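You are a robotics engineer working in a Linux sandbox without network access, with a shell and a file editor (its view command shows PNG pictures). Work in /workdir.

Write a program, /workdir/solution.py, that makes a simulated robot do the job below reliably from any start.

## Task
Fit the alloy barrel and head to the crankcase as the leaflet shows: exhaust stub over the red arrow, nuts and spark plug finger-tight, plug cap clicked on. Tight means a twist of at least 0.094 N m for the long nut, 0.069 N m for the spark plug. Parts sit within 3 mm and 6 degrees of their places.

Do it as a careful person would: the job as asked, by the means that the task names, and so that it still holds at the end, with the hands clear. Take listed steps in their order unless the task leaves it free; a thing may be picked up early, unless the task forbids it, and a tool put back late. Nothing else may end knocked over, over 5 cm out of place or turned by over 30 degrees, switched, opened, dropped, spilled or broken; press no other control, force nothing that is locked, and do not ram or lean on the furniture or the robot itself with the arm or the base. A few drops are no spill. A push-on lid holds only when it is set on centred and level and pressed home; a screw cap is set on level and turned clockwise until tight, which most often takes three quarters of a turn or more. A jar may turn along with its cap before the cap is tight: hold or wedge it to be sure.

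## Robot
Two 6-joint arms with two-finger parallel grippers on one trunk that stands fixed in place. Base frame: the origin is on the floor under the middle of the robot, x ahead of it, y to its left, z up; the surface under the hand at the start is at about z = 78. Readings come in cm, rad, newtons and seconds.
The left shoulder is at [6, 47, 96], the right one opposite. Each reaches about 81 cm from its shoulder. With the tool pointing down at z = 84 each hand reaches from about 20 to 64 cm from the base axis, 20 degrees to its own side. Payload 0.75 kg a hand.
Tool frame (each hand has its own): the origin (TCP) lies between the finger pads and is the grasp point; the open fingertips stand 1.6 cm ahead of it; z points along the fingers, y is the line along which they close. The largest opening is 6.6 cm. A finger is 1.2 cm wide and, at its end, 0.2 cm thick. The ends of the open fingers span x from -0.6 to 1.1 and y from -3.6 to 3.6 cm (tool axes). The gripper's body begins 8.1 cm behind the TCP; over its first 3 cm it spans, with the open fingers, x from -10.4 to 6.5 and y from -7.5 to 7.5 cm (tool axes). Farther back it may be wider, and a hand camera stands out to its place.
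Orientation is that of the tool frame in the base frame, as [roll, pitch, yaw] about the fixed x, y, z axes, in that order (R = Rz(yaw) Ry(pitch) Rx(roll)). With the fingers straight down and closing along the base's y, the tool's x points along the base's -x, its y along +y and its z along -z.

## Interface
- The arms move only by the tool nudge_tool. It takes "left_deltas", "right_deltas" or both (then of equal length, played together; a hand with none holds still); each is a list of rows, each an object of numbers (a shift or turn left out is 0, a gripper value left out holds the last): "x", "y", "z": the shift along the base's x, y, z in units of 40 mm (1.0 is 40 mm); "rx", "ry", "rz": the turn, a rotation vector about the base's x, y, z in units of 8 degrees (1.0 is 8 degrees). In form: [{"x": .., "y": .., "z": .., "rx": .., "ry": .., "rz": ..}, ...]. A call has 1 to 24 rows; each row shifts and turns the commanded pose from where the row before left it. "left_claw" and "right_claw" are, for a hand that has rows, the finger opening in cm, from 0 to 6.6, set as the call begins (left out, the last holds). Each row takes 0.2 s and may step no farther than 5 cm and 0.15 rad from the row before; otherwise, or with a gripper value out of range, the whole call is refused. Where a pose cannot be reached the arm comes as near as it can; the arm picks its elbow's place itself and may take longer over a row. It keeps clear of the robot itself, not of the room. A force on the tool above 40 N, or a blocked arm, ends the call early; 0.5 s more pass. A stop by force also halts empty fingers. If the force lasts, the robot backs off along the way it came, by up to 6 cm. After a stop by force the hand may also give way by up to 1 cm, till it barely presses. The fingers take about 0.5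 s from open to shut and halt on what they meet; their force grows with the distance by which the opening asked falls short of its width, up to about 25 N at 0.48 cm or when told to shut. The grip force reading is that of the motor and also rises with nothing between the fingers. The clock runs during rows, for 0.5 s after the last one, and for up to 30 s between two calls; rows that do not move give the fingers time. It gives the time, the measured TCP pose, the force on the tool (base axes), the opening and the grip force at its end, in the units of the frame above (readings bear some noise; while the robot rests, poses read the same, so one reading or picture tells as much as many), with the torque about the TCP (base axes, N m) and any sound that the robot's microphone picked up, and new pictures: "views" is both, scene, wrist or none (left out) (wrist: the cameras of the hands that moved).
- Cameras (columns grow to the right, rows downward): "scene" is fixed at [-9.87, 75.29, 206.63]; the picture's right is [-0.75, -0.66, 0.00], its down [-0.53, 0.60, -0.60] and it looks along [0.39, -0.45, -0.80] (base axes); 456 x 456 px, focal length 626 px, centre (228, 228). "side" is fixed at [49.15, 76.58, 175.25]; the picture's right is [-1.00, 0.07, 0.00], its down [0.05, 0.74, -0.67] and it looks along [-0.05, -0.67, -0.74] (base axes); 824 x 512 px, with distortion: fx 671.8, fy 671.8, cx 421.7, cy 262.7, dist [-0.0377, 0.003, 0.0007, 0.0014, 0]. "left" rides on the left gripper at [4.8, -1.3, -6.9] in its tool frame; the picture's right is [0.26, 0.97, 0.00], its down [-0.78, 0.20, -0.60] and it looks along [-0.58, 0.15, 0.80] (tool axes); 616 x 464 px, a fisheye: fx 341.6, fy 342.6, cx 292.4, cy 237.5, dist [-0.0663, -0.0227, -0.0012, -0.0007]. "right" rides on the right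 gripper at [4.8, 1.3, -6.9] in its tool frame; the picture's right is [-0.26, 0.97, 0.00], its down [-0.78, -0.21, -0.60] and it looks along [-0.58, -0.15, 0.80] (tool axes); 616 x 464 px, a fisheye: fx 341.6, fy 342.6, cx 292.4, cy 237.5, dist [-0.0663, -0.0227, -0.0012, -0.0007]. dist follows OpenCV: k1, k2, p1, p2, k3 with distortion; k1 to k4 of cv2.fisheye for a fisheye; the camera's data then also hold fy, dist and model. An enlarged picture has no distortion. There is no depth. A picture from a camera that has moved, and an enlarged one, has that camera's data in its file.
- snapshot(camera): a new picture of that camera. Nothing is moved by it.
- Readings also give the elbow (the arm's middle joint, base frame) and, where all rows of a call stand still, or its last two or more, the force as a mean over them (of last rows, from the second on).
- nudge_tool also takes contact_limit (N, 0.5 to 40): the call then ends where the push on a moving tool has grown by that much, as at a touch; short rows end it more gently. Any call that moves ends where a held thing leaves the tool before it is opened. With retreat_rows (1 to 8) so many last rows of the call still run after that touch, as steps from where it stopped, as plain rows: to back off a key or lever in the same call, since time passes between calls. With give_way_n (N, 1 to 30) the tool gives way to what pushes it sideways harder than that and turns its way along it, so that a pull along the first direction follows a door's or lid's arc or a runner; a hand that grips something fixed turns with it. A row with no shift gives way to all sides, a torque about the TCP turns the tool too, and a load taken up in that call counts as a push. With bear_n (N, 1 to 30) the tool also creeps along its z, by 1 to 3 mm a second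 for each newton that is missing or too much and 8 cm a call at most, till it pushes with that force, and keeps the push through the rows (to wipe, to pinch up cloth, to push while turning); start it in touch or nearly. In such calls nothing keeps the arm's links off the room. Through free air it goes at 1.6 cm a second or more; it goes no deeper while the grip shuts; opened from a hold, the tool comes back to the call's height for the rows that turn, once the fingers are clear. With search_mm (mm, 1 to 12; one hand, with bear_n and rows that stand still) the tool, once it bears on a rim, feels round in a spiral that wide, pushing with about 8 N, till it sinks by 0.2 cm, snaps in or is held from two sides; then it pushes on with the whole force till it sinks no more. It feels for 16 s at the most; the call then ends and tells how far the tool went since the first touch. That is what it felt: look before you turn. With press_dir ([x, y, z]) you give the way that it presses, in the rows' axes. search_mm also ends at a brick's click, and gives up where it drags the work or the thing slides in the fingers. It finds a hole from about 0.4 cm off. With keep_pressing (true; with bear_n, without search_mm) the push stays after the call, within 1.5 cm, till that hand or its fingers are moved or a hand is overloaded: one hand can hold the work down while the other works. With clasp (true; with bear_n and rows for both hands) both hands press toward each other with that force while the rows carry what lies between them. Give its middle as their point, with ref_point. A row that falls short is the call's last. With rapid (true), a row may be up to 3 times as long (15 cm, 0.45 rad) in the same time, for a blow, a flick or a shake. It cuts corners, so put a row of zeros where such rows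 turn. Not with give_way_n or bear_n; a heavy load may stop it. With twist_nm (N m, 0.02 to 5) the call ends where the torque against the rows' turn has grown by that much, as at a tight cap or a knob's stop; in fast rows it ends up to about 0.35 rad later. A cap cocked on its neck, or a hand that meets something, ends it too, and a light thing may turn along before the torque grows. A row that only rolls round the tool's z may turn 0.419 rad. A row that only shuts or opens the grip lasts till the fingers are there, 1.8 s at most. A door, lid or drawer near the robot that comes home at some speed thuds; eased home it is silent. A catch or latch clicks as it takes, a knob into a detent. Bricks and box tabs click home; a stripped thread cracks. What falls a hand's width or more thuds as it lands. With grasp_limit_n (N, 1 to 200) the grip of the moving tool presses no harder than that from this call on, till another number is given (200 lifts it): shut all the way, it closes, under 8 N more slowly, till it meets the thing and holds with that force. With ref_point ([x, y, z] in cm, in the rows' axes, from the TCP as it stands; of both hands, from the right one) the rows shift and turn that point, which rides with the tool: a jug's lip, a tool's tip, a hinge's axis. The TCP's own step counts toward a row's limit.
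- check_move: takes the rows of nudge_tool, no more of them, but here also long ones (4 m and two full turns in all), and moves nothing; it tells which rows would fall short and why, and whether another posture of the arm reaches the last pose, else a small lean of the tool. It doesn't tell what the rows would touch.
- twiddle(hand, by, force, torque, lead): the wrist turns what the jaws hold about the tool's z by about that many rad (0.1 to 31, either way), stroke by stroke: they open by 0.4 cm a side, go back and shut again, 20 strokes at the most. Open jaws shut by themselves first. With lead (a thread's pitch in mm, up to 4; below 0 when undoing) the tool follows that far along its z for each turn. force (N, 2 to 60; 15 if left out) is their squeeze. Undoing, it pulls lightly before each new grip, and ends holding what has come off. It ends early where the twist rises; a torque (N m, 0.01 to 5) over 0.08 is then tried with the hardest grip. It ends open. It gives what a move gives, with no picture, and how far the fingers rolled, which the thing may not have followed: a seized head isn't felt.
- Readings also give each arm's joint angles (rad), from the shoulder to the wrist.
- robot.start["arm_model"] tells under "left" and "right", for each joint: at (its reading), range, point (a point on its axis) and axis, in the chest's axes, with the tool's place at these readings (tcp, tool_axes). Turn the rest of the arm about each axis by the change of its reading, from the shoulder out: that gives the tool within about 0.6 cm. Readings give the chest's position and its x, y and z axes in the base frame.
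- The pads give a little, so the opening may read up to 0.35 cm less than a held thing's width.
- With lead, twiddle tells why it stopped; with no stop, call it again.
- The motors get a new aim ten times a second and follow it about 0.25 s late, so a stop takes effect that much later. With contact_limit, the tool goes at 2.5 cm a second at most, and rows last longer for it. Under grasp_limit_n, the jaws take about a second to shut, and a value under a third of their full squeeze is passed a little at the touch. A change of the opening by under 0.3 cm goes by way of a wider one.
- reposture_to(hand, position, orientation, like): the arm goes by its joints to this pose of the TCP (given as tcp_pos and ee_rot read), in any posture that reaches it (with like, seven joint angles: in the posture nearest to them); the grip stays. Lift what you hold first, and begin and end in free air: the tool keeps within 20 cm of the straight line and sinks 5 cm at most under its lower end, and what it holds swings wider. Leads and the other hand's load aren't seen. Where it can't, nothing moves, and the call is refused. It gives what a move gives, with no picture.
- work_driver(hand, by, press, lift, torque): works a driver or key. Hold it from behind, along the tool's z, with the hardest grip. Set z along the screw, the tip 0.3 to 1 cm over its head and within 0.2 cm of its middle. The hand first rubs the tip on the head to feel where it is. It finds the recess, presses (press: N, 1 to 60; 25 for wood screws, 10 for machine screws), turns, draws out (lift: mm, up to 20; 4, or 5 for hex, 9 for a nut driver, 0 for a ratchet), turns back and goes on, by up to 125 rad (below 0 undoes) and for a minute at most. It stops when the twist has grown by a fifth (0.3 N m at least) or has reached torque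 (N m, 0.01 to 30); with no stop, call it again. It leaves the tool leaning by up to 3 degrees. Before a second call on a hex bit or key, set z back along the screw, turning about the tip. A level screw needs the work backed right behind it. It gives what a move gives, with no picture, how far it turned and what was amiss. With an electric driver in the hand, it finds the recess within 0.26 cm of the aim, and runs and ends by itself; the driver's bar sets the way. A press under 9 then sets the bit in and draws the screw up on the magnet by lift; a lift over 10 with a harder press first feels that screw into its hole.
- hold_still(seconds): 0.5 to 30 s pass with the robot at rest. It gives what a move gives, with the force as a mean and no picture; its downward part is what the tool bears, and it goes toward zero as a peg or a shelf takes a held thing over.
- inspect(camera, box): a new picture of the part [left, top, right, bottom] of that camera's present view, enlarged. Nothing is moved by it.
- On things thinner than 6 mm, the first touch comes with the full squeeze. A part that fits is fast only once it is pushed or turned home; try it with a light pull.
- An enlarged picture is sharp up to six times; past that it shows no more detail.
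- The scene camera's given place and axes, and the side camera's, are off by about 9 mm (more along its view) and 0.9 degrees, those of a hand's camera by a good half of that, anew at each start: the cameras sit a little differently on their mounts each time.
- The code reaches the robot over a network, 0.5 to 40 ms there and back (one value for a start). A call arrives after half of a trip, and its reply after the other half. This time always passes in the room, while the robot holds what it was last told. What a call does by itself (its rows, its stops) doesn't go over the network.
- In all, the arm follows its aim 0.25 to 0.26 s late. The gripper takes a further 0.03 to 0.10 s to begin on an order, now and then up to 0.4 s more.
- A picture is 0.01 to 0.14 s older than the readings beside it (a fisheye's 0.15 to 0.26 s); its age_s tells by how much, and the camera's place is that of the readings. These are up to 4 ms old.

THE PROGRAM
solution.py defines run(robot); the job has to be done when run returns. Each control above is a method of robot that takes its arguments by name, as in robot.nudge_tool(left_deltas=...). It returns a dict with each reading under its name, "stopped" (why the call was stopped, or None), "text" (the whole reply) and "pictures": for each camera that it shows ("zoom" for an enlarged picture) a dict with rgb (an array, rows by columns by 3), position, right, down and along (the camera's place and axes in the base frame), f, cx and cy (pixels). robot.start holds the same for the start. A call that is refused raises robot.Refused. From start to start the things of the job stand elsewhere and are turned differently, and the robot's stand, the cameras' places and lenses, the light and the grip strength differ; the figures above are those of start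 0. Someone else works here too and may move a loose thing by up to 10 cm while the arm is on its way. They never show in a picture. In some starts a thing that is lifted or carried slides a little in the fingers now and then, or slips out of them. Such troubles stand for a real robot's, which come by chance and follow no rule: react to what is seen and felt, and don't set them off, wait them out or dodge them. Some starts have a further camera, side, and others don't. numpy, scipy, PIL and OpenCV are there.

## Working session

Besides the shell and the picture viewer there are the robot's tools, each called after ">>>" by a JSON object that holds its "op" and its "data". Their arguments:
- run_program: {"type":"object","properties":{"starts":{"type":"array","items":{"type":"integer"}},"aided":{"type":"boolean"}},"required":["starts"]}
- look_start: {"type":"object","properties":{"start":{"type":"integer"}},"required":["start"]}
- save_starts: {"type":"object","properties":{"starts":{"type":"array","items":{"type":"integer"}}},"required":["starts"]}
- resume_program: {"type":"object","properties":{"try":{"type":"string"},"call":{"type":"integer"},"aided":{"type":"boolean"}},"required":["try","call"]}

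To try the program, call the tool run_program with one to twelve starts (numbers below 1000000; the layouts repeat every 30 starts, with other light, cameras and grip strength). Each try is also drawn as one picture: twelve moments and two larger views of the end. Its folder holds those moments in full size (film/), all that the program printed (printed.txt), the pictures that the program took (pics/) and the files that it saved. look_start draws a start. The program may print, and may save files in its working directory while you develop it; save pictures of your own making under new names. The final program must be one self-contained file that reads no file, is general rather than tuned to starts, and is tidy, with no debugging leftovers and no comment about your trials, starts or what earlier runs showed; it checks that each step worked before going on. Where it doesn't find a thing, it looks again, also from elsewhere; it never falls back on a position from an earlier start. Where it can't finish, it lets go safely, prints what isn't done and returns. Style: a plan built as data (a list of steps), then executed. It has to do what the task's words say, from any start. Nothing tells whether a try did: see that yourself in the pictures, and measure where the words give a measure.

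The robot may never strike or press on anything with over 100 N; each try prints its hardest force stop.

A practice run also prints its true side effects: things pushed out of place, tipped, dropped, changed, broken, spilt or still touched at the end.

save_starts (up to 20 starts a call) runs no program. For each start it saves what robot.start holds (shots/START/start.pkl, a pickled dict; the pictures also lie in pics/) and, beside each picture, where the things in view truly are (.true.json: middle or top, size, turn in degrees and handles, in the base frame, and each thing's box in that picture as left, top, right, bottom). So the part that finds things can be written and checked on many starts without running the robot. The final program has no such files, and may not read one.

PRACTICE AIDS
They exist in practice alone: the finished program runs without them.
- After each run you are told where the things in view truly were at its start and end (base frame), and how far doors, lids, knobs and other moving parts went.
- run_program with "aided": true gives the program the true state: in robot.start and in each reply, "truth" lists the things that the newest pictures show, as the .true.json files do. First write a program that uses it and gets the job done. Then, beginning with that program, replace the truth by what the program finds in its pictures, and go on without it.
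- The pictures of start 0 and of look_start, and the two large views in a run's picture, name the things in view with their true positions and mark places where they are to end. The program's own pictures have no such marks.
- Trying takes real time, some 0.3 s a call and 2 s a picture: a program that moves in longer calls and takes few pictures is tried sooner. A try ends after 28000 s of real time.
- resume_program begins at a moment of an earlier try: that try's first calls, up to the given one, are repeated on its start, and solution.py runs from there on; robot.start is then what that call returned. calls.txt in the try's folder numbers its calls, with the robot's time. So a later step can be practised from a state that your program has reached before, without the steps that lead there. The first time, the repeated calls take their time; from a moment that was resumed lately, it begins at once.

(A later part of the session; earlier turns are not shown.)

```bash
cd /workdir && cat src/i_sight.py src/k_job.py exp/dev.py exp/r1.py
```

```text
# ---------------------------------------------------------------- looking

SWEEP = 17.0            # radius of the patch of table that one picture searches
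LIKELY = np.array([50.0, 0, BOARD_TOP])     # the middle of where the arms can work


class Sight:
    """Finds things with the hands' cameras, and measures where they are."""

    def __init__(self, scene):
        self.scene = scene
        self.calibration = Calibration(scene.arms)
        self.woods = {}                                 # arm -> the board's tint in its camera
        self.postures = {arm: [arm.q] for arm in scene.arms}    # those calibrated so far

    def screens(self, eye, point, radius, *but):
        """The shapes and poses of what may stand between an eye and a ball round a point."""
        placed = [(thing.kind, thing.pose) for thing in self.scene.standing(self.scene.board, *but)]
        placed += [(arm.held.kind, arm.tool() @ arm.grip) for arm in self.scene.arms
                   if arm.held and arm.held not in but]
        sight = np.linspace(eye, point, 25)
        screens = [(kind.shape, pose) for kind, pose in placed
                   if norm(sight - apply(pose, kind.middle), axis=1).min() < kind.size + radius]
        if self.scene.board.pose is not None:
            screens.append((WORKPLACE.shape, shift(0, 0, -0.3) @ self.scene.board.pose))
        return screens

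    def viewpoints(self, arm, point, near, far, count=12, roll=1.0):
        """Some free postures from which an arm's camera looks down on a point, past the fingers."""
        gaze, found = unit([-0.34, 0.12 * arm.outward, 0.94]), []
        for *angles, distance in self.scene.chance.uniform([-0.4, -roll, -0.5, near],
                                                           [1.2, roll, 0.5, far], (2500, 4)):
            pose = arm.leaning(point, *angles)
            if pose[2, :3] @ gaze < -0.66:
                q = arm.solve(pose @ shift(-arm.eye()[:3, 3] - gaze * distance))
                if q is not None and abs(q[3]) < 1.2 and q[4] > 0.5 and self.scene.clearance(arm, q) > 3:
                    found.append(q)
                    if len(found) == count:
                        break
        return found

    def in_view(self, arm, q, points, *but):
        """Which of the points a posture would show in one picture."""
        tool, middle = arm.tool(q), points.mean(axis=0)
        eye = (tool @ arm.eye())[:3, 3]
        shown = norm(np.cross(points - middle, unit(middle - eye)), axis=1) < SWEEP
        for shape, pose in self.screens(eye, middle, SWEEP, *but) + [(fingers(arm.opening), tool)]:
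            shown &= ~shape.hides(apply(inv(pose), points), apply(inv(pose), eye), grow=0.2)
        return shown

    def face(self, arm, points, near, far, *but):
        """Takes a camera to where it sees most of these points; tells which they are."""
        postures = self.viewpoints(arm, points.mean(axis=0), near, far)
        if not postures:
            return np.zeros(len(points), bool)
        self.scene.go(arm, max(postures, key=lambda q: self.in_view(arm, q, points, *but).mean()
                               - 0.04 * norm(q - arm.q)))
        return self.in_view(arm, arm.q, points, *but)

    def nearest_arm(self, point):
        return min(self.scene.arms, key=lambda arm: norm(point - arm.shoulder) + 4 * arm.outward)

    # -- finding

    def ground(self):
        """Points all over where things may be."""
        if self.scene.board.pose is None:
            return level_grid((30, -45), (72, 45), 3, BOARD_TOP).reshape(-1, 3)
        points = level_grid((-17, -69), (23, 47), 3, 0.3).reshape(-1, 3)
        return apply(self.scene.board.pose, points[WORKPLACE.shape.gap(points + EZ * 2) > 0.4])

    def search(self, wanted, arm=None, slop=0.0, rounds=3):
        """Looks the table over, from where they were last and from new sides, till all are found."""
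        for turn_number in range(rounds):
            unseen = self.ground()
            for _ in range(16):
                missing = [thing for thing in wanted if thing.pose is None]
                if not missing or len(unseen) == 0:
                    break
                focus = LIKELY - 40 * EY if missing[0].last is None else missing[0].last
                patches = norm(unseen - unseen[:, None], axis=2) < SWEEP - 2
                patch = np.flatnonzero(patches[np.argmax(patches @ np.exp(-norm(unseen - focus, axis=1) / 30))])
                looker = arm or self.nearest_arm(unseen[patch].mean(axis=0))
                shown = self.face(looker, unseen[patch], 34, 46)
                view = looker.look(unseen[patch].mean(axis=0), SWEEP + 2) if shown.any() else None
                if view:
                    self.identify(looker, view, missing, slop, turn_number > 0)
                unseen = np.delete(unseen, patch[shown] if shown.mean() > 0.2 else patch, axis=0)
        for thing in wanted:
            if thing.pose is None:
                raise Setback(f"the {thing.kind.name} is nowhere to be seen")

    def unexplained(self, arm, view, colour):
        """The pixels of a colour that lie on the free part of the table and on no known thing."""
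        wood, board = self.woods[arm], self.scene.board.pose
        mask = coloured(view, wood, colour)
        known = view.screens + [(thing.kind.shape, thing.pose)
                                for thing in self.scene.standing(self.scene.board)]
        solids = [apply(pose, solid) for shape, pose in known for solid in shape.solids]
        if board is not None:
            solids += [apply(board, solid) for solid in FIXTURES.solids if solid[:, 2].max() > 2]
            mask &= covered(view, [apply(board, at_height(rectangle(21.5, 60, centre=(2.5, -11)), 0))])
            if colour == "metal":
                mask &= (covered(view, [apply(board, at_height(rectangle(*BOARD_HALF - 0.7), 0))])
                         | (tints(view)[..., 2] > wood[2] - 0.25))
        return mask & (cv2.dilate(covered(view, solids).astype(np.uint8), np.ones((13, 13))) == 0)

    def identify(self, arm, view, missing, slop, thorough):
        """Looks closer at each patch of a picture that might be one of the missing things."""
        for kind in sorted({thing.kind for thing in missing}, key=lambda kind: -kind.size):
            for point in blobs(view, self.unexplained(arm, view, kind.colour), kind)[:6]:
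                thing = next((thing for thing in missing if thing.kind is kind and thing.pose is None), None)
                known = [other.middle() for other in self.scene.standing() if other.kind is kind]
                if thing and all(norm(np.cross(point - middle, unit(point - view.pose[:3, 3]))) > 1.2
                                 for middle in known):
                    thing.pose = self.examine(arm, kind, point, slop, thorough)

    def examine(self, arm, kind, point, slop, thorough):
        """The pose of a thing of this kind near a point, or None if a close look shows none."""
        view = arm.look(point + EZ * 6 * (kind is CRANKCASE), 1.2 * kind.size + 1)
        if view is None:
            return None
        screens = self.screens(view.pose[:3, 3], point, kind.size)
        inside = np.inf if self.scene.board.pose is None else self.scene.inside_board(point)
        levels = [BOARD_TOP] * int(inside > -kind.size) + [TABLE] * int(inside < 2.5 - kind.foot)
        fit = recognise(view, kind, point, levels, slop, screens)
        if merit(fit) < 0.85 and (abs(inside) < kind.size + 1 or thorough):
            fit = max(fit, recognise(view, kind, point, levels, slop, screens, leaning=True),
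                      key=lambda other: merit(other) + 0.06 * (other is fit))
        rival = {BARREL: HEAD, HEAD: BARREL}.get(kind)
        if rival and merit(recognise(view, rival, point, levels, slop, screens)) > merit(fit):
            return None
        return fit.pose if self.convinces(arm, view, kind, fit) else None

    def convinces(self, arm, view, kind, fit):
        """Whether most of a fitted thing is in view, lies on edges and has its colour."""
        whole = len(kind.shape.outline(apply(inv(fit.pose), view.pose[:3, 3]))[0])
        patch = covered(view, [apply(fit.pose, solid) for solid in kind.shape.solids])
        return (merit(fit) > GOOD_FIT - 0.05 and fit.count > 0.5 * whole
                and coloured(view, self.woods[arm], kind.colour)[patch].mean() > 0.15)

    def find_arrow(self, arm):
        """Turns the crankcase's pose, which looks alike after half a turn, so that -y is the arrow's side."""
        engine = self.scene.engine
        for side in (-1, 1) * 3:
            arrow = apply(engine.pose, at_height(ring(0.3, 8, (0, 5.35 * side)), 1.1))
            view = arm.look(arrow, 3) if self.face(arm, arrow, 28, 42).any() else None
            if view and from_above(view, coloured(view, self.woods[arm], "red"), arrow[None]).mean() > 0.5:
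                engine.pose = engine.pose @ turn(EZ * np.pi * (side > 0))
                return
        raise Setback("the red arrow is not to be seen")

    # -- measuring

    def refit(self, arm, thing, poses, prior, reach, level=True):
        """Takes a picture of where a thing should be; gives it, and the fit if that is good."""
        kind = thing.kind
        view = arm.look(apply(poses[0], kind.skin), reach + 0.3)
        if view is None:
            return None, None
        screens = self.screens(view.pose[:3, 3], apply(poses[0], kind.middle), kind.size, thing)
        fit = refit(view, kind, poses, prior, reach, screens, level)
        return view, fit if merit(fit) > GOOD_FIT - 0.15 else None

    def measure(self, arm, thing, reach=1.0):
        """Finds a standing thing anew, from where the camera is; tells whether it is about in its place."""
        kind, settled = thing.kind, self.scene.at_rest(thing.kind, thing.pose) is not None
        twists = [0, 10, -10, 25, -25] if kind.period else [0]
        poses = [shift(thing.middle()) @ turn(EZ * twist * DEG) @ shift(-thing.middle()) @ thing.pose
                 for twist in twists]
        _, fit = self.refit(arm, thing, poses, resting_doubt(kind, thing.pose, 0, settled), reach)
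        if fit:
            rest = self.scene.at_rest(kind, fit.pose)
            thing.pose = fit.pose if rest is None else rest
        return fit is not None

    def measure_grip(self, arm):
        """Finds how a thing sits in the fingers; tells whether it could."""
        pinch = shift(0.2, 0, TIP - 0.2)
        poses = [arm.tool() @ pinch @ turn(EY * pitch * DEG) @ inv(pinch) @ arm.grip
                 for pitch in (0, 10, -10, 22, -22, 38, -38)]
        prior = doubt(LYING @ arm.grip, 0.4, 5, 8, 0.15, apply(inv(arm.grip), pinch[:3, 3]))
        _, fit = self.refit(arm, arm.held, poses, prior, 0.8, level=False)
        if fit:
            arm.grip = inv(arm.tool()) @ fit.pose
        return fit is not None

    # -- calibrating

    def sight_fingers(self, arm):
        """Learns how the camera sits on the hand from how it sees the fingers."""
        for opening in (2.0, 6.0):
            arm.jaws(opening)
            view, shape, fits = arm.look(apply(arm.tool(), [0.4, 0, 1]), 4.5), fingers(arm.opening), []
            view.pose, view.screens = arm.eye(), []
            for depth in (-1, -0.5, 0, 0.5, 1):
                pose, _ = slide_onto(view, shape, shift(depth * view.pose[:3, 2]), 1.6, 0.06)
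                fit = fit_shape([view], shape, pose, doubt(pose, 0.5, 0.6), 0.2)
                fits.append(fit_shape([view], shape, fit.pose, doubt(pose, 0.5, 0.6), 0.06))
            if max(map(merit, fits)) < 0.68:
                return False
            self.calibration.note(arm, view, max(fits, key=merit))
            self.calibration.solve()
        return True

    def sight_mark(self, arm, thing):
        """Sees a thing from a posture as unlike the earlier ones as can be, and learns from that."""
        done, calibration = self.postures[arm], self.calibration
        postures = self.viewpoints(arm, apply(thing.pose, 0.6 * thing.kind.middle), 26, 45, 40, roll=2.9)
        if not postures:
            return
        self.scene.go(arm, max(postures, key=lambda q: norm((q - done) * [3, 3, 3, 1.5, 1.5, 1], axis=1).min()))
        reach = 5.0 if len(done) < 5 or not calibration.has_seen(arm, thing) else 1.5
        poses = [thing.pose @ pose_of(self.scene.chance.normal(0, [0.4] * 3 + [2 * DEG] * 3) * min(k, 1))
                 for k in range(6)]
        view, fit = self.refit(arm, thing, poses, doubt(thing.pose, 2, 5), reach, level=False)
        if fit and merit(fit) > GOOD_FIT - 0.03 and fit.count > 80:
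            done.append(arm.q)
            calibration.note(arm, view, fit, thing)
            calibration.solve()

    def overview(self, arm):
        """A wide picture of an arm's half of the table."""
        middle = LIKELY + [-3, 13 * arm.outward - 4, 0]
        self.face(arm, middle + at_height(ring(12, 12), 0), 44, 52)
        view = arm.look(middle, 32)
        if view is None:
            raise Setback("the table is out of view")
        self.woods[arm] = wood_tint(view)
        return view

    def calibrate(self):
        """Learns the errors of both arms' readings, and finds the board."""
        scene = self.scene
        gaskets = [thing for thing in scene.parts if thing.kind in (BASE_GASKET, HEAD_GASKET)]
        right, left = scene.arms
        for arm, marks, shared in ((left, gaskets, []), (right, [scene.engine], gaskets[:1])):
            arm.jaws(FULL_OPENING)
            self.identify(arm, self.overview(arm), [mark for mark in marks if mark.pose is None], 3.0, False)
            self.search(marks, arm, slop=3.0)
            fingers_seen = self.sight_fingers(arm)
            for number in range(24):
                count = len(self.postures[arm])
                if count > 10 and fingers_seen:
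                    break
                choice = marks + shared * (count > 5)
                self.sight_mark(arm, choice[number % len(choice)])
                fingers_seen = fingers_seen or self.sight_fingers(arm)
            else:
                raise Setback(f"the {arm.side} arm's errors could not be learnt")
        views = [self.overview(arm) for arm in scene.arms]
        scene.board.pose = find_board(views, [self.woods[arm] for arm in scene.arms])
        if scene.board.pose is None:
            raise Setback("the parts board is not to be seen")
# ---------------------------------------------------------------- fitting the parts

# A part's place: the kind of thing that it goes on and its pose there; how far above that the two
# first meet, and at what height in the part; how far above it the fingers let go.
Seat = collections.namedtuple("Seat", "kind base pose entry mouth release")


class Job:
    def __init__(self, robot):
        self.robot = robot
        self.right, self.left = Arm(robot, "right"), Arm(robot, "left")
        self.scene = Scene([self.right, self.left])
        self.sight = Sight(self.scene)
        self.hands = Hands(self.scene, self.sight)

    def calibrate(self):
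        for arm in self.scene.arms:
            arm.follow([np.r_[arm.q[0], self.scene.home(arm)[1:5], arm.q[5]]])
        self.sight.calibrate()

    def survey(self):
        self.sight.search(self.scene.parts)
        self.scene.surveyed = True

    def draw_near(self):
        self.hands.draw_near()
        self.right.jaws(FULL_OPENING)
        self.sight.calibration.marks.clear()
        self.sight.find_arrow(self.right)
        for _ in range(5):
            self.sight.sight_mark(self.right, self.scene.engine)

    def base_of(self, seat):
        return next(thing for thing in [self.scene.engine] + self.scene.parts if thing.kind is seat.base)

    def part_for(self, seat):
        """The part meant for a seat; of several alike, the nearest that is still free."""
        parts = [thing for thing in self.scene.parts if thing.kind is seat.kind]
        if not any(thing.seat is seat for thing in parts):
            min((thing for thing in parts if thing.seat is None), key=lambda thing: np.inf if thing.pose is None
                else norm(thing.middle() - self.right.shoulder)).seat = seat
        return next(thing for thing in parts if thing.seat is seat)

    def way_in(self, seat, grip, pinch):
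        """Of the turns at which a part fits its seat, the one that suits a grip best; None if none does."""
        scene, ways = self.scene, []
        place = self.base_of(seat).pose @ seat.pose
        for yaw in np.arange(0, 6.2, seat.kind.period if seat.kind.radius > 2 else np.pi / 6):
            tool = place @ flat(0, 0, seat.release + 0.2, yaw) @ inv(grip)
            q = scene.reach(self.right, tool, seat.entry - seat.release + CLEAR, pinch.width + 0.6,
                            scene.standing(self.part_for(seat)))
            if q is not None and pinch.final:
                ways.append((strain(q), yaw))
        return turn(EZ * min(ways)[1]) if ways else None

    def insert(self, seat):
        """Lines the part in the right hand up with its seat, and lowers it till it is on."""
        arm, base = self.right, self.base_of(seat)
        way = self.way_in(seat, arm.grip, arm.pinch)

        def aim(lift):
            return base.pose @ seat.pose @ shift(0, 0, lift) @ way @ inv(arm.grip)

        self.scene.go(arm, arm.solve(aim(seat.entry + CLEAR), 0.05))
        for attempt in range(4):
            self.hands.check_grip(arm)
            _, fit = self.sight.refit(arm, base, [base.pose], doubt(base.pose, 0.2, 0.3), 0.5)
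            if fit:
                base.pose = fit.pose
            arm.straight(aim(seat.entry + 0.5), 5.0)
            arm.settle(aim(seat.entry + 0.4), 0.04, apply(arm.grip, EZ * seat.mouth), 20)
            if arm.sink(aim(max(seat.entry - 1.0, seat.release))[2, 3], 0.5, 2.0) < 0.5:
                return arm.sink(aim(seat.release)[2, 3], 1.0)
            arm.straight(aim(seat.entry + 1.5))
        raise Setback(f"the {seat.kind.name} does not go on")

    def slide_on(self, seat):
        self.hands.fetch(self.part_for(seat), lambda grip, pinch: self.way_in(seat, grip, pinch) is not None)
        self.insert(seat)
        self.hands.release(self.right)


STUD_END = 20.1
PLAN = [
    ("learn the errors of the arms", Job.calibrate),
    ("find the parts", Job.survey),
    ("draw the crankcase within reach", Job.draw_near),
    ("fit the base gasket", Job.slide_on, Seat(BASE_GASKET, CRANKCASE, shift(0, 0, DECK), STUD_END - DECK, 0, 5.8)),
    ("fit the barrel", Job.slide_on, Seat(BARREL, CRANKCASE, shift(0, 0, 9.22), STUD_END - 10.6, 1.38, 0)),
    ("fit the head gasket", Job.slide_on, Seat(HEAD_GASKET, CRANKCASE, shift(0, 0, 17.22), STUD_END - 17.22, 0, 0.8)),
    ("fit the head", Job.slide_on, Seat(HEAD, CRANKCASE, shift(0, 0, 17.32), STUD_END - 17.32, 0, 0)),
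    *[("screw on a long nut", Job.slide_on, Seat(NUT, CRANKCASE, shift(*stud, 18.47), STUD_END - 18.47, 0, 1.0))
      for stud in STUDS[[0, 2, 1, 3]]],
    ("screw in the spark plug", Job.slide_on, Seat(PLUG, HEAD, shift(0, 0, 0.584), 1.2, 0, 0.8)),
    ("click the plug cap on", Job.slide_on, Seat(CAP, PLUG, shift(0, 0, 3.2), 3.15, 0, 0)),
]
import pickle,os,time,glob,traceback
np.set_printoptions(suppress=True,linewidth=200,precision=2)
class Proxy:
    def __init__(s,r): s.r=r;s.n=0;s.start=r.start;s.Refused=r.Refused;s.truth=r.start.get('truth',[]);s.t=r.start['t']
    def __getattr__(s,k):
        def f(**a):
            s.n+=1;o=getattr(s.r,k)(**a);s.t=o.get('t',s.t)
            if o.get('truth') and k=='inspect': s.truth=o['truth']
            tx=[l for l in o['text'].split('\n') if l and not l.startswith(('left_','right_','t:','chest','truth'))] if k not in('inspect','snapshot') else []
            if o.get('stopped') or k not in('nudge_tool','inspect','snapshot') or any('sound' in l.lower() or 'heard' in l.lower() for l in tx): log(' ',k,{x:y for x,y in a.items() if 'deltas' not in x},'|'.join(tx)[:400])
            return o
        return f
def log(*a): print(f'[{P.n} {P.t:.0f}s]',*a)
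def pp(kind,T): return f'{apply(T,kind.middle)} y{yaw_of(T)/DEG:.1f} t{tilt_of(T)/DEG:.1f}'
def tru(kind,T):
    c=[t for t in P.truth if t['name']==kind.name]
    if not c: return ''
    t=min(c,key=lambda t:norm(t['centre']-apply(T,kind.middle)));return f"| true {t['centre']} y{t.get('yaw')} t{t.get('tilt')} z{t.get('foot_top_z')}"
def keep(view,items,tag,**more):
    img=view.rgb.copy()
    for sh,po in items:
        for p in view.outline(sh,po)[1]: cv2.circle(img,tuple(np.round(p*16).astype(int)),16,(255,0,255),-1,cv2.LINE_AA,4)
    cv2.putText(img,f'{P.n} {tag}',(5,22),0,.7,(255,255,0),2);cv2.imwrite(f'o_{P.n:04d}.jpg',img[...,::-1])
    VIEWS.append(dict(n=P.n,jpg=cv2.imencode('.jpg',view.rgb,[cv2.IMWRITE_JPEG_QUALITY,97,cv2.IMWRITE_JPEG_SAMPLING_FACTOR,cv2.IMWRITE_JPEG_SAMPLING_FACTOR_444])[1],f=view.f,cx=view.centre[0]+.5,cy=view.centre[1]+.5,pose=view.pose,tag=tag,fit=[po for _,po in items],truth=P.truth,**more))
VIEWS=[];LAST={}
def patch(cls,name):
    old=getattr(cls,name)
    def deco(f): setattr(cls,name,lambda *a,**k:f(old,*a,**k))
    return deco
_refit=refit
def refit(*a,**k):
    LAST['fit']=_refit(*a,**k);return LAST['fit']
@patch(Sight,'refit')
def _(old,s,arm,thing,poses,*a,**k):
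    v,f=old(s,arm,thing,poses,*a,**k)
    if v is None: log('   refit',thing.kind.name,'out of view');return v,f
    g=LAST['fit'];held=arm.held is thing;K=thing.kind;R=arm.tool()[:3,:3] if held else np.eye(3)
    keep(v,[(K.shape,g.pose)],f'{K.name} {merit(g):.2f}',kind=K.name,tool=arm.tool(),w=arm.opening,held=held,start=poses[0])
    log('   grip' if held else '   refit',arm.side[0],K.name,f'm{merit(g):.2f} n{g.count}','' if f else 'BAD','d',(apply(g.pose,K.middle)-apply(poses[0],K.middle))@R,(turn_of(g.pose@inv(poses[0]))@R/DEG).round(1),pp(K,g.pose),tru(K,g.pose),f'w{arm.opening}' if held else '')
    return v,f
@patch(Sight,'convinces')
def _(old,s,arm,v,K,g):
    r=old(s,arm,v,K,g);keep(v,[(K.shape,g.pose)],f'? {K.name} {merit(g):.2f} {r}',kind=K.name,tool=arm.tool(),w=arm.opening,wood=s.woods[arm]);log('   examine',arm.side[0],K.name,f'm{merit(g):.2f} n{g.count}',r,pp(K,g.pose),tru(K,g.pose));return r
@patch(Sight,'identify')
def _(old,s,arm,v,missing,*a):
    keep(v,[],'sweep',tool=arm.tool(),w=arm.opening,wood=s.woods[arm],board=s.scene.board.pose);log('  sweep',arm.side[0],v.on_level(v.size/2,79.2)[0],[t.kind.name for t in missing]);return old(s,arm,v,missing,*a)
@patch(Hands,'pick')
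def _(old,s,arm,thing,pinch):
    ck();log(' PICK',arm.side,thing.kind.name,pp(thing.kind,thing.pose),f'lean {180-tilt_of(thing.pose@pinch.pose)/DEG:.0f} final {pinch.final}');old(s,arm,thing,pinch);log('   closed',arm.opening,'of',round(pinch.width,2))
@patch(Hands,'release')
def _(old,s,arm,*a):
    log(' RELEASE',arm.held.kind.name,pp(arm.held.kind,arm.tool()@arm.grip),'w',arm.opening,'F',arm.force);return old(s,arm,*a)
@patch(Arm,'settle')
def _(old,s,pose,within=.06,point=(0,0,0),*a,**k):
    n=P.n;r=old(s,pose,within,point,*a,**k);log('   settle',r,P.n-n,apply(s.tool(),point)-apply(pose,point),(turn_of(s.tool()@inv(pose))/DEG).round(1));return r
@patch(Arm,'sink')
def _(old,s,*a,**k):
    T=s.tool();r=old(s,*a,**k);log('   sink left',round(r,2),'moved',(s.tool()-T)[:3,3],(turn_of(s.tool()@inv(T))/DEG).round(1),'F',s.force);return r
@patch(Job,'insert')
def _(old,s,seat,*a):
    ck();log(' INSERT',seat.kind.name);return old(s,seat,*a)
@patch(Sight,'sight_fingers')
def _(old,s,arm):
    r=old(s,arm);log('   fingers',arm.side,r,arm.errors[9:12],arm.errors[12:]/DEG);return r
def _ids(): return {**{k.name:k for k in PARTS+[CRANKCASE,WORKPLACE]},'robot':P,**{f'seat{i}':s[2] for i,s in enumerate(PLAN) if len(s)>2}}
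def ck():
    I={id(v):k for k,v in _ids().items()}
    class Pk(pickle.Pickler):
        def persistent_id(s,o): return I.get(id(o)) or ('cls:'+o.__name__ if isinstance(o,type) and globals().get(o.__name__) is o else None)
    with open(f'ck_{P.n:04d}.pkl','wb') as f: Pk(f).dump((LAST['job'],LAST['step'],P.n))
def begin(robot):
    global P
    P=Proxy(robot)
    if robot.start['t']>0:
        I=_ids()
        class Un(pickle.Unpickler):
            def persistent_load(s,k): return globals()[k[4:]] if k.startswith('cls:') else I[k]
        job,step,P.n=Un(open(open('/workdir/resume.txt').read().strip(),'rb')).load()
        for a in job.scene.arms:
            q=a.q
            if 'left_tcp_pos' in robot.start: a.take(robot.start);log('resumed',a.side,(a.q-q)*1000)
    else: job,step=Job(P),0
    LAST.update(job=job,step=step);return job,step
def end(): pickle.dump(VIEWS,open('views.pkl','wb'));log('cpu',round(time.process_time()))
def steps(job,first,last):
    for i in range(first,last):
        name,f,*a=PLAN[i];LAST['step']=i;ck();log('STEP',i,name)
        for attempt in range(2):
            try: f(job,*a);break
            except Setback as e: log('SETBACK',e)
        else: return False
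        if i==0: log([(a.errors[:6]/DEG).round(1) for a in job.scene.arms],pp(WORKPLACE,job.scene.board.pose))
    LAST['step']=last;ck();return True
def run(robot):
    job,step=begin(robot)
    try: steps(job,step,7)
    except Exception: log(traceback.format_exc())
    end()
```

```bash
cd /workdir && cat src/j_hands.py; cat tools/env.py tools/fake.py
```

```text
# ---------------------------------------------------------------- handling

CLEAR = 2.5             # how far the fingers, or a load, rise above what they leave
NEAR = 47.0             # from the right shoulder: as far as the hand can work upright on the engine


def strain(q):
    """How awkward a posture is: stretched out, near the wrist's straight line, or much twisted."""
    return (2 * max(0, 0.85 - q[2]) + 2 * max(0, 0.6 - q[4]) + 0.3 * abs(q[3]) + 0.05 * abs(q[5])
            + 2 * max(0, abs(q[5]) - 2.5))


def rise_over(kind, pose, tool):
    """How far the tool must rise from a grasp to be clear of the thing."""
    top = apply(pose, kind.skin)[:, 2].max() if kind is not CRANKCASE else tool[2, 3]
    return top - apply(tool, EZ * TIP)[2] + CLEAR


def foot_gaps(poses, points):
    """The distances of points from the crankcase's foot, for each of its poses."""
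    local = np.array([apply(inv(pose), points)[:, :2] for pose in poses])
    return norm(np.maximum(np.abs(local) - FOOT_HALF, 0), axis=2)


def towed(pose, handle, goals):
    """The poses through which the crankcase goes when a point of it is drawn toward these goals."""
    poses = [pose]
    for goal in goals:
        while norm(goal[:2] - pose[:2, 3]) > 0.8 and len(poses) < 60:
            step, lever = unit((goal - pose[:3, 3]) * [1, 1, 0]), pose[:3, :3] @ handle
            swing = np.cross(lever, step)[2] / (FOOT_HALF @ FOOT_HALF + lever[:2] @ lever[:2])
            pivot = apply(pose, handle)
            pose = shift(pivot + step) @ turn(EZ * swing) @ shift(-pivot) @ pose
            poses.append(pose)
    return poses


class Hands:
    """Picks things up, puts them down, and draws the crankcase along."""

    def __init__(self, scene, sight):
        self.scene, self.sight = scene, sight
        self.right = scene.arms[0]
        self.lane = []          # the poses through which the crankcase is still to go

    # -- planning

    def grasps(self, arm, thing, pose, final=False, also=()):
        """The pinches by which an arm can take a thing at a pose, the best first."""
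        scene, ranked = self.scene, []
        things = (scene.standing() if thing is scene.engine else scene.standing(thing)) + list(also)
        loose = [other for other in things if other not in (scene.board, thing)]
        for pinch in thing.kind.holds:
            tool = pose @ pinch.pose
            fit = pinch.final >= final and tool[2, 2] < -0.5 and abs(tool[2, 1]) < 0.52
            q = arm.solve(tool) if fit else None
            if q is not None:
                tight = max(0, 1.2 - scene.clearance(arm, q, pinch.opening, None, loose))
                ranked.append((pinch.cost + strain(q) + 2 * (tool[2, 2] + abs(tool[2, 1]) + tight), pinch, tool))
        for _, pinch, tool in sorted(ranked, key=lambda entry: entry[0]):
            if scene.reach(arm, tool, rise_over(thing.kind, pose, tool), pinch.opening, things) is not None:
                yield pinch

    def spots(self, thing):
        """Free places where the right hand could get at a thing later, the best first."""
        scene, kind = self.scene, thing.kind
        local = level_grid((-12, -63), (12.1, 24), 1.5, 0.0).reshape(-1, 3)
        inside = (BOARD_HALF - np.abs(local[:, :2])).min(axis=1)
        local[inside < 0, 2] = TABLE - BOARD_TOP
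        points = apply(scene.board.pose, local)
        reach = norm((points - self.right.shoulder)[:, :2], axis=1)
        room = foot_gaps([scene.engine.pose] + self.lane, points).min(axis=0)
        for other in scene.standing(thing, scene.board, scene.engine):
            outline = apply(other.pose, other.kind.skin)[:, :2]
            room = np.minimum(room, norm(points[:, None, :2] - outline, axis=2).min(axis=1))
        room -= min(kind.radius, 6)
        free = (((inside > kind.foot + 0.5) | (inside < -kind.radius - 1.5)) & (room > 1.5)
                & (FIXTURES.gap(local) > kind.foot + 1) & (reach > 30) & (reach < 56))
        costs = (0.03 * norm(points - thing.middle(), axis=1) + 0.3 * np.maximum(0, 5 - room)
                 + 0.1 * np.maximum(0, -6 - local[:, 0]) + 0.1 * np.maximum(0, reach - 52))
        if kind in (BARREL, HEAD):
            costs += 0.15 * (local[:, 1] - local[:, 0])
        return points[free][np.argsort(costs[free])]

    def setting(self, arm, thing, grips, opening):
        """A grip among these, and a pose at which the thing can be put down with it: upright if
        that can be done, else lying with its top toward the right shoulder."""
        scene, kind = self.scene, thing.kind
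        spots, things = self.spots(thing), scene.standing(thing)
        later = [Thing(CRANKCASE, pose) for pose in self.lane[-1:]]
        spots = spots[norm(spots - arm.shoulder, axis=1) < 76][:80]
        for rest, batch, grip in itertools.product(kind.rests, np.split(spots, [6, 25]), grips):
            upright = tilt_of(rest) < 1
            if (rest @ inv(grip))[2, 2] > -0.5:
                continue
            for spot in batch:
                yaws = np.arange(0, 360, 20) * DEG if upright else (
                    self.right.bearing(spot) + np.arange(-130, -40, 20) * DEG)
                poses = [flat(*spot, yaw) @ rest for yaw in yaws]
                ranked = [(strain(q), k) for k, q in enumerate(arm.solve(pose @ inv(grip)) for pose in poses)
                          if q is not None]
                for pose in [poses[k] for _, k in sorted(ranked)[:4]]:
                    tool = shift(0, 0, 0.5) @ pose @ inv(grip)
                    if (scene.reach(arm, tool, rise_over(kind, pose, tool), opening, things) is not None
                            and next(self.grasps(self.right, thing, pose, upright, later), None)):
                        return grip, pose
        return None, None

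    # -- doing

    def pick(self, arm, thing, pinch):
        """Closes the fingers on a thing, after a look from just above it."""
        planned = thing.pose
        rise = rise_over(thing.kind, planned, planned @ pinch.pose)
        arm.jaws(pinch.opening)
        self.scene.go(arm, arm.solve(shift(0, 0, rise) @ planned @ pinch.pose))
        if not self.sight.measure(arm, thing):
            thing.lose()
            raise Setback(f"the {thing.kind.name} is not where it was")
        grasp = thing.pose @ pinch.pose
        arm.straight(shift(0, 0, rise - CLEAR + 0.5) @ grasp)
        arm.settle(shift(0, 0, rise - CLEAR + 0.5) @ grasp, 0.12, EZ * TIP)
        arm.sink(grasp[2, 3], 0.4)
        if pinch.final:
            arm.settle(grasp, 0.08, EZ * TIP, tries=6)
        grip = inv(arm.tool()) @ thing.pose
        arm.jaws(0)
        if not -0.45 < arm.opening - pinch.width < 0.55:
            arm.jaws(pinch.opening)
            arm.lift(rise)
            raise Setback(f"the fingers missed the {thing.kind.name}")
        centring = (inv(arm.tool()) @ grasp @ shift(EZ * TIP))[1, 3]
        arm.held, arm.grip, arm.pinch = thing, shift(0, -centring, 0) @ grip, pinch
        self.sight.calibration.marks.clear()

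    def take(self, arm, thing, pinch):
        self.pick(arm, thing, pinch)
        goal = shift(0, 0, CLEAR + 1.5) @ arm.tool()
        arm.straight(goal, 5.0)
        self.check_grip(arm)

    def check_grip(self, arm):
        """Makes sure that the load is still in the fingers, and sees how it sits there."""
        thing = arm.held
        if arm.opening < 0.4:
            thing.pose, arm.held = arm.tool() @ arm.grip, None
            thing.lose()
            raise Setback(f"the {thing.kind.name} slipped out of the fingers")
        return self.sight.measure_grip(arm)

    def release(self, arm):
        """Opens the fingers and draws them off upward."""
        thing = arm.held
        thing.pose, arm.held = arm.tool() @ arm.grip, None
        above = shift(0, 0, rise_over(thing.kind, thing.pose, arm.tool())) @ arm.tool()
        arm.jaws(arm.pinch.opening)
        arm.straight(above, 5.0)

    def put_down(self, arm):
        """Sets the load down at a free place near the right arm."""
        thing = arm.held
        _, pose = self.setting(arm, thing, [arm.grip], arm.pinch.opening)
        if pose is None:
            raise Setback(f"there is no place to put the {thing.kind.name} down")
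        self.scene.go(arm, arm.solve(shift(0, 0, CLEAR + 0.5) @ pose @ inv(arm.grip), 0.05))
        self.check_grip(arm)
        tool = pose @ inv(arm.grip)
        arm.straight(shift(0, 0, 1) @ tool)
        arm.settle(shift(0, 0, 1) @ tool, 0.3, tries=4)
        arm.sink(tool[2, 3] - 0.1, 0.3)
        self.release(arm)
        thing.pose = pose
        if not self.sight.measure(arm, thing):
            thing.lose()

    def shift_over(self, thing):
        """Takes a thing with either hand, so that it can be put down within the right arm's reach."""
        for arm in sorted(self.scene.arms, key=lambda arm: norm(thing.middle() - arm.shoulder) + 5 * arm.outward):
            choice = list(itertools.islice(self.grasps(arm, thing, thing.pose), 30))
            grips = [inv(pinch.pose) for pinch in choice]
            grip, _ = self.setting(arm, thing, grips, choice[0].opening) if choice else (None, None)
            if grip is not None:
                self.take(arm, thing, next(pinch for pinch, other in zip(choice, grips) if other is grip))
                return self.put_down(arm)
        raise Setback(f"neither hand can get at the {thing.kind.name}")

    def fetch(self, thing, usable):
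        """Gets a thing into the right hand with a usable grip, moving it about first if need be."""
        for _ in range(6):
            for arm in self.scene.arms:
                if arm is self.right and arm.held is thing and usable(arm.grip, arm.pinch):
                    return
                if arm.held:
                    self.put_down(arm)
            self.sight.search([thing])
            pinch = next((pinch for pinch in self.grasps(self.right, thing, thing.pose, final=True)
                          if usable(inv(pinch.pose), pinch)), None)
            if pinch:
                self.take(self.right, thing, pinch)
            else:
                self.shift_over(thing)
        raise Setback(f"the {thing.kind.name} will not sit well in the fingers")

    # -- the crankcase, which is too heavy to lift

    def handle(self):
        """The end of the crankshaft that faces the right arm, in the crankcase's frame."""
        ends = [np.array([5.55 * side, 0, 4.83]) for side in (1, -1)]
        return min(ends, key=lambda end: norm(apply(self.scene.engine.pose, end) - self.right.shoulder - 15 * EX))

    def lanes(self):
        """Ways that bring the crankcase near the right arm, past the board's pegs, with their costs."""
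        scene, start = self.scene, self.scene.engine.pose
        fixtures = apply(scene.board.pose, np.concatenate(FIXTURES.solids[:len(PEGS + RISERS)]))
        for local in level_grid((-8, -27), (8.1, 0), 1.5, 0.0).reshape(-1, 3):
            goal = apply(scene.board.pose, local)
            if not 36 < norm((goal - self.right.shoulder)[:2]) < NEAR - 1:
                continue
            for bend in (0, 0.6):
                poses = towed(start, self.handle(), [start[:3, 3] + bend * EY * (goal - start[:3, 3]), goal])
                gaps = foot_gaps(poses, fixtures)
                tight = np.maximum(0, np.minimum(gaps[0], 2.5) - gaps.min(axis=0)).max()
                yield (len(poses) + 20 * tight - 0.5 * local[0]
                       + 3 * max(0, 7.5 - scene.inside_board(goal))), poses

    def plan_lane(self):
        """Chooses the crankcase's way; gives the things that must be moved first."""
        scene, engine = self.scene, self.scene.engine
        start, parts, options = engine.pose, scene.standing(scene.board, engine), []

        def gettable(thing):
            return any(next(self.grasps(arm, thing, thing.pose), None) for arm in scene.arms)

        now = [thing for thing in parts if gettable(thing)]
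        for cost, poses in self.lanes():
            gaps = [foot_gaps(poses, apply(thing.pose, thing.kind.skin)).min(axis=1) for thing in parts]
            swept = [thing for thing, gap in zip(parts, gaps)
                     if gap.min() < min(gap[0] - 0.3, 1.5 + 0.25 * thing.kind.height) or gap[-1] <= 0]
            options.append((cost + sum(6 if thing in now else 30 for thing in swept), poses, swept))
        best = (np.inf, [], [])
        for cost, poses, swept in sorted(options, key=lambda option: option[0])[:60]:
            if cost < best[0]:
                engine.pose = poses[-1]
                hidden = [thing for thing in parts if thing not in swept and not gettable(thing)]
                cost += sum(6 if thing in now else 60 for thing in hidden)
                best = min(best, (cost, poses, swept + hidden), key=lambda option: option[0])
        engine.pose, self.lane = start, best[1]
        if not self.lane:
            raise Setback("the board has no place within the right arm's reach")
        return [thing for thing in best[2] if thing in now]

    def tow(self):
        """Draws the crankcase by the end of its shaft, one stroke along its lane."""
        scene, arm, engine = self.scene, self.right, self.scene.engine
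        others = scene.standing(engine)
        for length in (10, 5, 3):
            for pinch in self.grasps(arm, engine, engine.pose):
                path = [arm.solve(pose @ pinch.pose) for pose in self.lane[1:length + 1]]
                if pinch.pose[0, 3] * self.handle()[0] > 0 and all(
                        q is not None and scene.clearance(arm, q, pinch.opening, None, others) > 0.5 for q in path):
                    return self.stroke(pinch, [inv(self.lane[0]) @ pose for pose in self.lane[1:length + 1]])
        raise Setback("the crankshaft's end cannot be reached")

    def stroke(self, pinch, steps):
        arm, engine = self.right, self.scene.engine
        self.pick(arm, engine, pinch)
        lead, start = arm.lead(), engine.pose
        try:
            arm.follow([q for q in (arm.solve(start @ step @ inv(arm.grip), 0.05) for step in steps)
                        if q is not None], 3.0)
            arm.straight(start @ steps[-1] @ inv(arm.grip), 3.0)
            arm.ease(lead)
        finally:
            self.release(arm)
            engine.pose = flat(*engine.pose[:2, 3], start[2, 3], yaw_of(engine.pose))
        if not self.sight.measure(arm, engine, 2.0):
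            engine.lose()

    def draw_near(self):
        """Brings the crankcase to where the right hand can work on it from straight above."""
        scene, engine = self.scene, self.scene.engine
        for _ in range(20):
            self.sight.search([engine] + scene.parts)
            if norm((engine.middle() - self.right.shoulder)[:2]) < NEAR and (
                    not self.lane or apart(engine.pose, self.lane[-1])[0] < 2):
                self.lane = []
                return
            in_the_way = self.plan_lane()
            if in_the_way:
                self.shift_over(max(in_the_way, key=lambda thing: thing.kind.size))
            else:
                self.tow()
        raise Setback("the crankcase does not come within reach")
import sys,pickle,glob,json,time
for _f in sorted(glob.glob('/workdir/src/*.py')): exec(compile(open(_f).read(),_f,'exec'))
np.set_printoptions(suppress=True,linewidth=190,precision=2)
def campose(z): return frame(z['position'],z['along'],z['right'])
def draw(view,items,img=None,col=(255,0,255)):
    img=view.rgb.copy() if img is None else img
    for sh,po in items:
        _,px,n=view.outline(sh,po)
        for p in px: cv2.circle(img,tuple(np.round(p*16).astype(int)),16,col,-1,cv2.LINE_AA,4)
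    return img
def save(ims,name='m',cols=3,scale=1):
    ims=[cv2.resize(i,(int(616*scale),int(616*scale)),interpolation=cv2.INTER_AREA) for i in ims]
    cols=min(cols,len(ims))
    while len(ims)%cols: ims.append(0*ims[0])
    cv2.imwrite(f'/workdir/pics/{name}.png',np.vstack([np.hstack(ims[i:i+cols]) for i in range(0,len(ims),cols)])[...,::-1])
def plot(panels,name='p',W=1400,H=150):
    out=[]
    for title,curves in panels:
        im=np.full((H,W,3),255,np.uint8);xs=np.concatenate([c[0] for c in curves]);ys=np.concatenate([c[1] for c in curves])
        x0,x1,y0,y1=xs.min(),xs.max(),ys.min(),ys.max()+1e-9
        for (x,y),col in zip(curves,[(200,0,0),(0,0,220),(0,150,0),(0,0,0)]):
            P=np.c_[(np.array(x)-x0)/(x1-x0)*(W-20)+10,H-8-(np.array(y)-y0)/(y1-y0)*(H-16)].astype(np.int32)
            cv2.polylines(im,[P],False,col,1,cv2.LINE_AA)
            for p in P: cv2.circle(im,tuple(map(int,p)),2,col,-1)
        cv2.putText(im,f'{title} [{y0:.2f},{y1:.2f}]',(5,14),0,.45,(0,0,0),1);im[-1]=128;out.append(im)
    cv2.imwrite(f'/workdir/pics/{name}.png',np.vstack(out))
import inspect as _i
from scipy.spatial import cKDTree
def bundle(fn,groups,fixed=(),iters=8,sig0=4,**init):
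    """groups: list of [views,pose,prior]; fn(view,**par)"""
    par={k:v.default for k,v in list(_i.signature(fn).parameters.items())[1:]};par.update(init)
    names=[k for k in par if k not in fixed];n=len(names);means=[g[1].copy() for g in groups];N=n+6*len(groups)
    for it in range(iters):
        sig=max(.9,sig0*.7**it);H=np.zeros((N,N));H[:n,:n]=30*np.eye(n);g0=np.zeros(N);rows=[]
        for i,(views,po,prior) in enumerate(groups):
            sl=slice(n+6*i,n+6*i+6);H[sl,sl]=prior;g0[sl]=-prior@six_of(inv(means[i])@po)
            for v in views:
                pts,px,nr=v.outline(fn(v,**par),po)
                if len(pts)<5: continue
                J=np.zeros((len(pts),N));J[:,sl]=edge_rates(v,po,pts,nr)
                for j,k in enumerate(names):
                    p2,px2,_=v.outline(fn(v,**{**par,k:par[k]+1e-6}),po)
                    if len(p2)!=len(pts):
                        d,ix=cKDTree(p2).query(pts);px2=np.where(d[:,None]<1e-4,px2[ix],px)
                    J[:,j]=((px2-px)*nr).sum(1)/1e-6
                o,s=v.edges_near(px,nr,int(2.5*sig+2));rows.append((J,o,s))
        J,o,s=map(np.concatenate,zip(*rows));x=np.zeros(N)
        for _ in range(8):
            m=s*np.exp(-.5*((o-(J@x)[:,None])/sig)**2);m/=m.sum(1,keepdims=True)+.1
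            A=J.T@(J*m.sum(1,keepdims=True))/sig**2+H;x=np.linalg.solve(A,J.T@(m*o).sum(1)/sig**2+g0)
        for j,k in enumerate(names): par[k]+=x[j]
        for i,g in enumerate(groups): g[1]=g[1]@pose_of(x[n+6*i:n+6*i+6])
    sd=np.sqrt(np.diag(np.linalg.inv(A)))
    print(fn.__name__,', '.join(f'{k}={par[k]:.3f}'+(f'(±{sd[j]:.2f})' if sd[j]>.015 else '') for j,k in enumerate(names)),'match',m.sum(1).mean().round(2))
    return par,np.array([six_of(inv(a)@g[1]) for a,g in zip(means,groups)])*[1,1,1,57.3,57.3,57.3]
RUNS=['/workdir/runs/010_start121']+sorted(glob.glob('/workdir/runs/011_start*'))
def load(run):
    D=pickle.load(open(run+'/log.pkl','rb'));A={}
    for side,(sh,mount,err) in D['arms'].items():
        a=Arm.__new__(Arm);a.side=side;a.outward=1 if side=='left' else -1;a.shoulder,a.mount,a.errors=sh,mount,err;A[side]=a
    D['A']=A
    T={t['name']:t for t in D['truth']};n=[k for k in D['marks'] if not T[k].get('tilt')]
    P=np.array([D['marks'][k][0][:2,3] for k in n]);Q=np.array([T[k]['centre'][:2] for k in n]);p,q=P-P.mean(0),Q-Q.mean(0)
    yaw=np.arctan2((p[:,0]*q[:,1]-p[:,1]*q[:,0]).sum(),(p*q).sum());D['G']=flat(*Q.mean(0),0,yaw)@shift(*-P.mean(0),0)
    return D
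def viewof(D,z,true=True):
    a=D['A'][z['hand']];T=(D['G'] if true else np.eye(4))@a.tool(z['q']);return View(z,T@a.eye(),[(fingers(z['w']),T)])
exec(open('/workdir/tools/env.py').read())
sys.path.insert(0,'/workdir/tools');from lay import things
from scipy.spatial.transform import Rotation as Rot
class Fake:
    def __init__(s,n):
        s.start=pickle.load(open(f'/workdir/shots/{n}/start.pkl','rb'));s.r={k:v for k,v in s.start.items() if k not in('pictures',)};s.r['stopped']=None;s.n=0;s.t=0
    def nudge_tool(s,**k):
        h='left' if 'left_deltas' in k else 'right';a=s.arms[h];T=a.__dict__.setdefault('T',link_poses(a.q)[-1]);s.n+=1
        for row in k[h+'_deltas']:
            d=np.array([row[x] for x in ROW_KEYS])*ROW_UNITS;assert norm(d[:3])<5 and norm(d[3:])<.15,d;T=moved(T,d);s.t+=.2
        a.T=T;q=joints_for(T);s.t+=.5
        s.r[h+'_joint angles']=np.insert(q*np.where(np.equal(JOINT_AXES,2),-a.outward,1),2,0);s.r[h+'_tcp_pos']=T[:3,3]+a.shoulder;s.r[h+'_ee_rot']=Rot.from_matrix(T[:3,:3]).as_euler('xyz')
        if h+'_claw' in k: s.r[h+'_gripper_width']=k[h+'_claw'] or s.w
        return dict(s.r)
PLAY[:]=0
def truepose(t,kind,B=None):
    c=np.array(t['centre']);yaw=t['yaw']*DEG;tilt=t.get('tilt') or 0
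    if tilt>70: return flat(*c[:2],78 if c[2]<79.4 else 79.2,yaw)@kind.rests[1]
    P=flat(*c[:2],t['foot_top_z'][0],yaw)
    if kind is BARREL: P=P@shift(0,.65,0)
    if tilt: m=apply(P,kind.middle);m[2]=c[2];P=shift(m)@turn(EY*tilt*DEG)@turn(EZ*yaw)@shift(-kind.middle)
    return P
def make(n,verbose=True):
    robot=Fake(n);job=Job(robot);robot.arms={a.side:a for a in job.scene.arms};sc=job.scene
    for t in things(n):
        if 'board' in t['name']: sc.board.pose=flat(*t['centre'][:2],BOARD_TOP,(t['yaw']+90)*DEG)
        th=next((x for x in [sc.engine]+sc.parts if x.kind.name==t['name'] and x.pose is None),None)
        if th: th.pose=truepose(t,th.kind)
    for a in sc.arms: a.follow([np.r_[a.q[0],sc.home(a)[1:5],a.q[5]]])
    sc.surveyed=True
    return robot,job
Sight.measure=Sight.measure_grip=lambda *a,**k:True
Sight.refit=lambda *a,**k:(None,None)
Sight.find_arrow=Sight.sight_mark=lambda *a,**k:None
LOG=[]
_pick,_rel=Hands.pick,Hands.release
def pick(s,arm,thing,pinch):
    arm.robot.w=pinch.width;T=thing.pose@pinch.pose;LOG.append(f'{arm.side[0].upper()}:{thing.kind.name.split()[-1][:6]}({thing.middle()[0]:.0f},{thing.middle()[1]:.0f})L{180-tilt_of(T)/DEG:.0f}');_pick(s,arm,thing,pinch)
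def rel(s,arm):
    th=arm.held;_rel(s,arm);m=th.middle();LOG[-1]+='!' if m[2]>89.5 and th.kind is not CRANKCASE else f'>({m[0]:.0f},{m[1]:.0f})'+('_' if tilt_of(th.pose)>1 else '')
Hands.pick,Hands.release=pick,rel
if __name__=='__main__':
  for n in map(int,sys.argv[1:]):
    robot,job=make(n);LOG.clear();t0=time.time()
    try:
        for name,f,*a in PLAN[2:]: f(job,*a)
        res='ok'
    except Setback as e: res=f'FAIL {name}: {e}'
    print(n,res,f'cpu {time.time()-t0:.0f} calls {robot.n} t {robot.t:.0f}',' '.join(LOG),flush=True)
```

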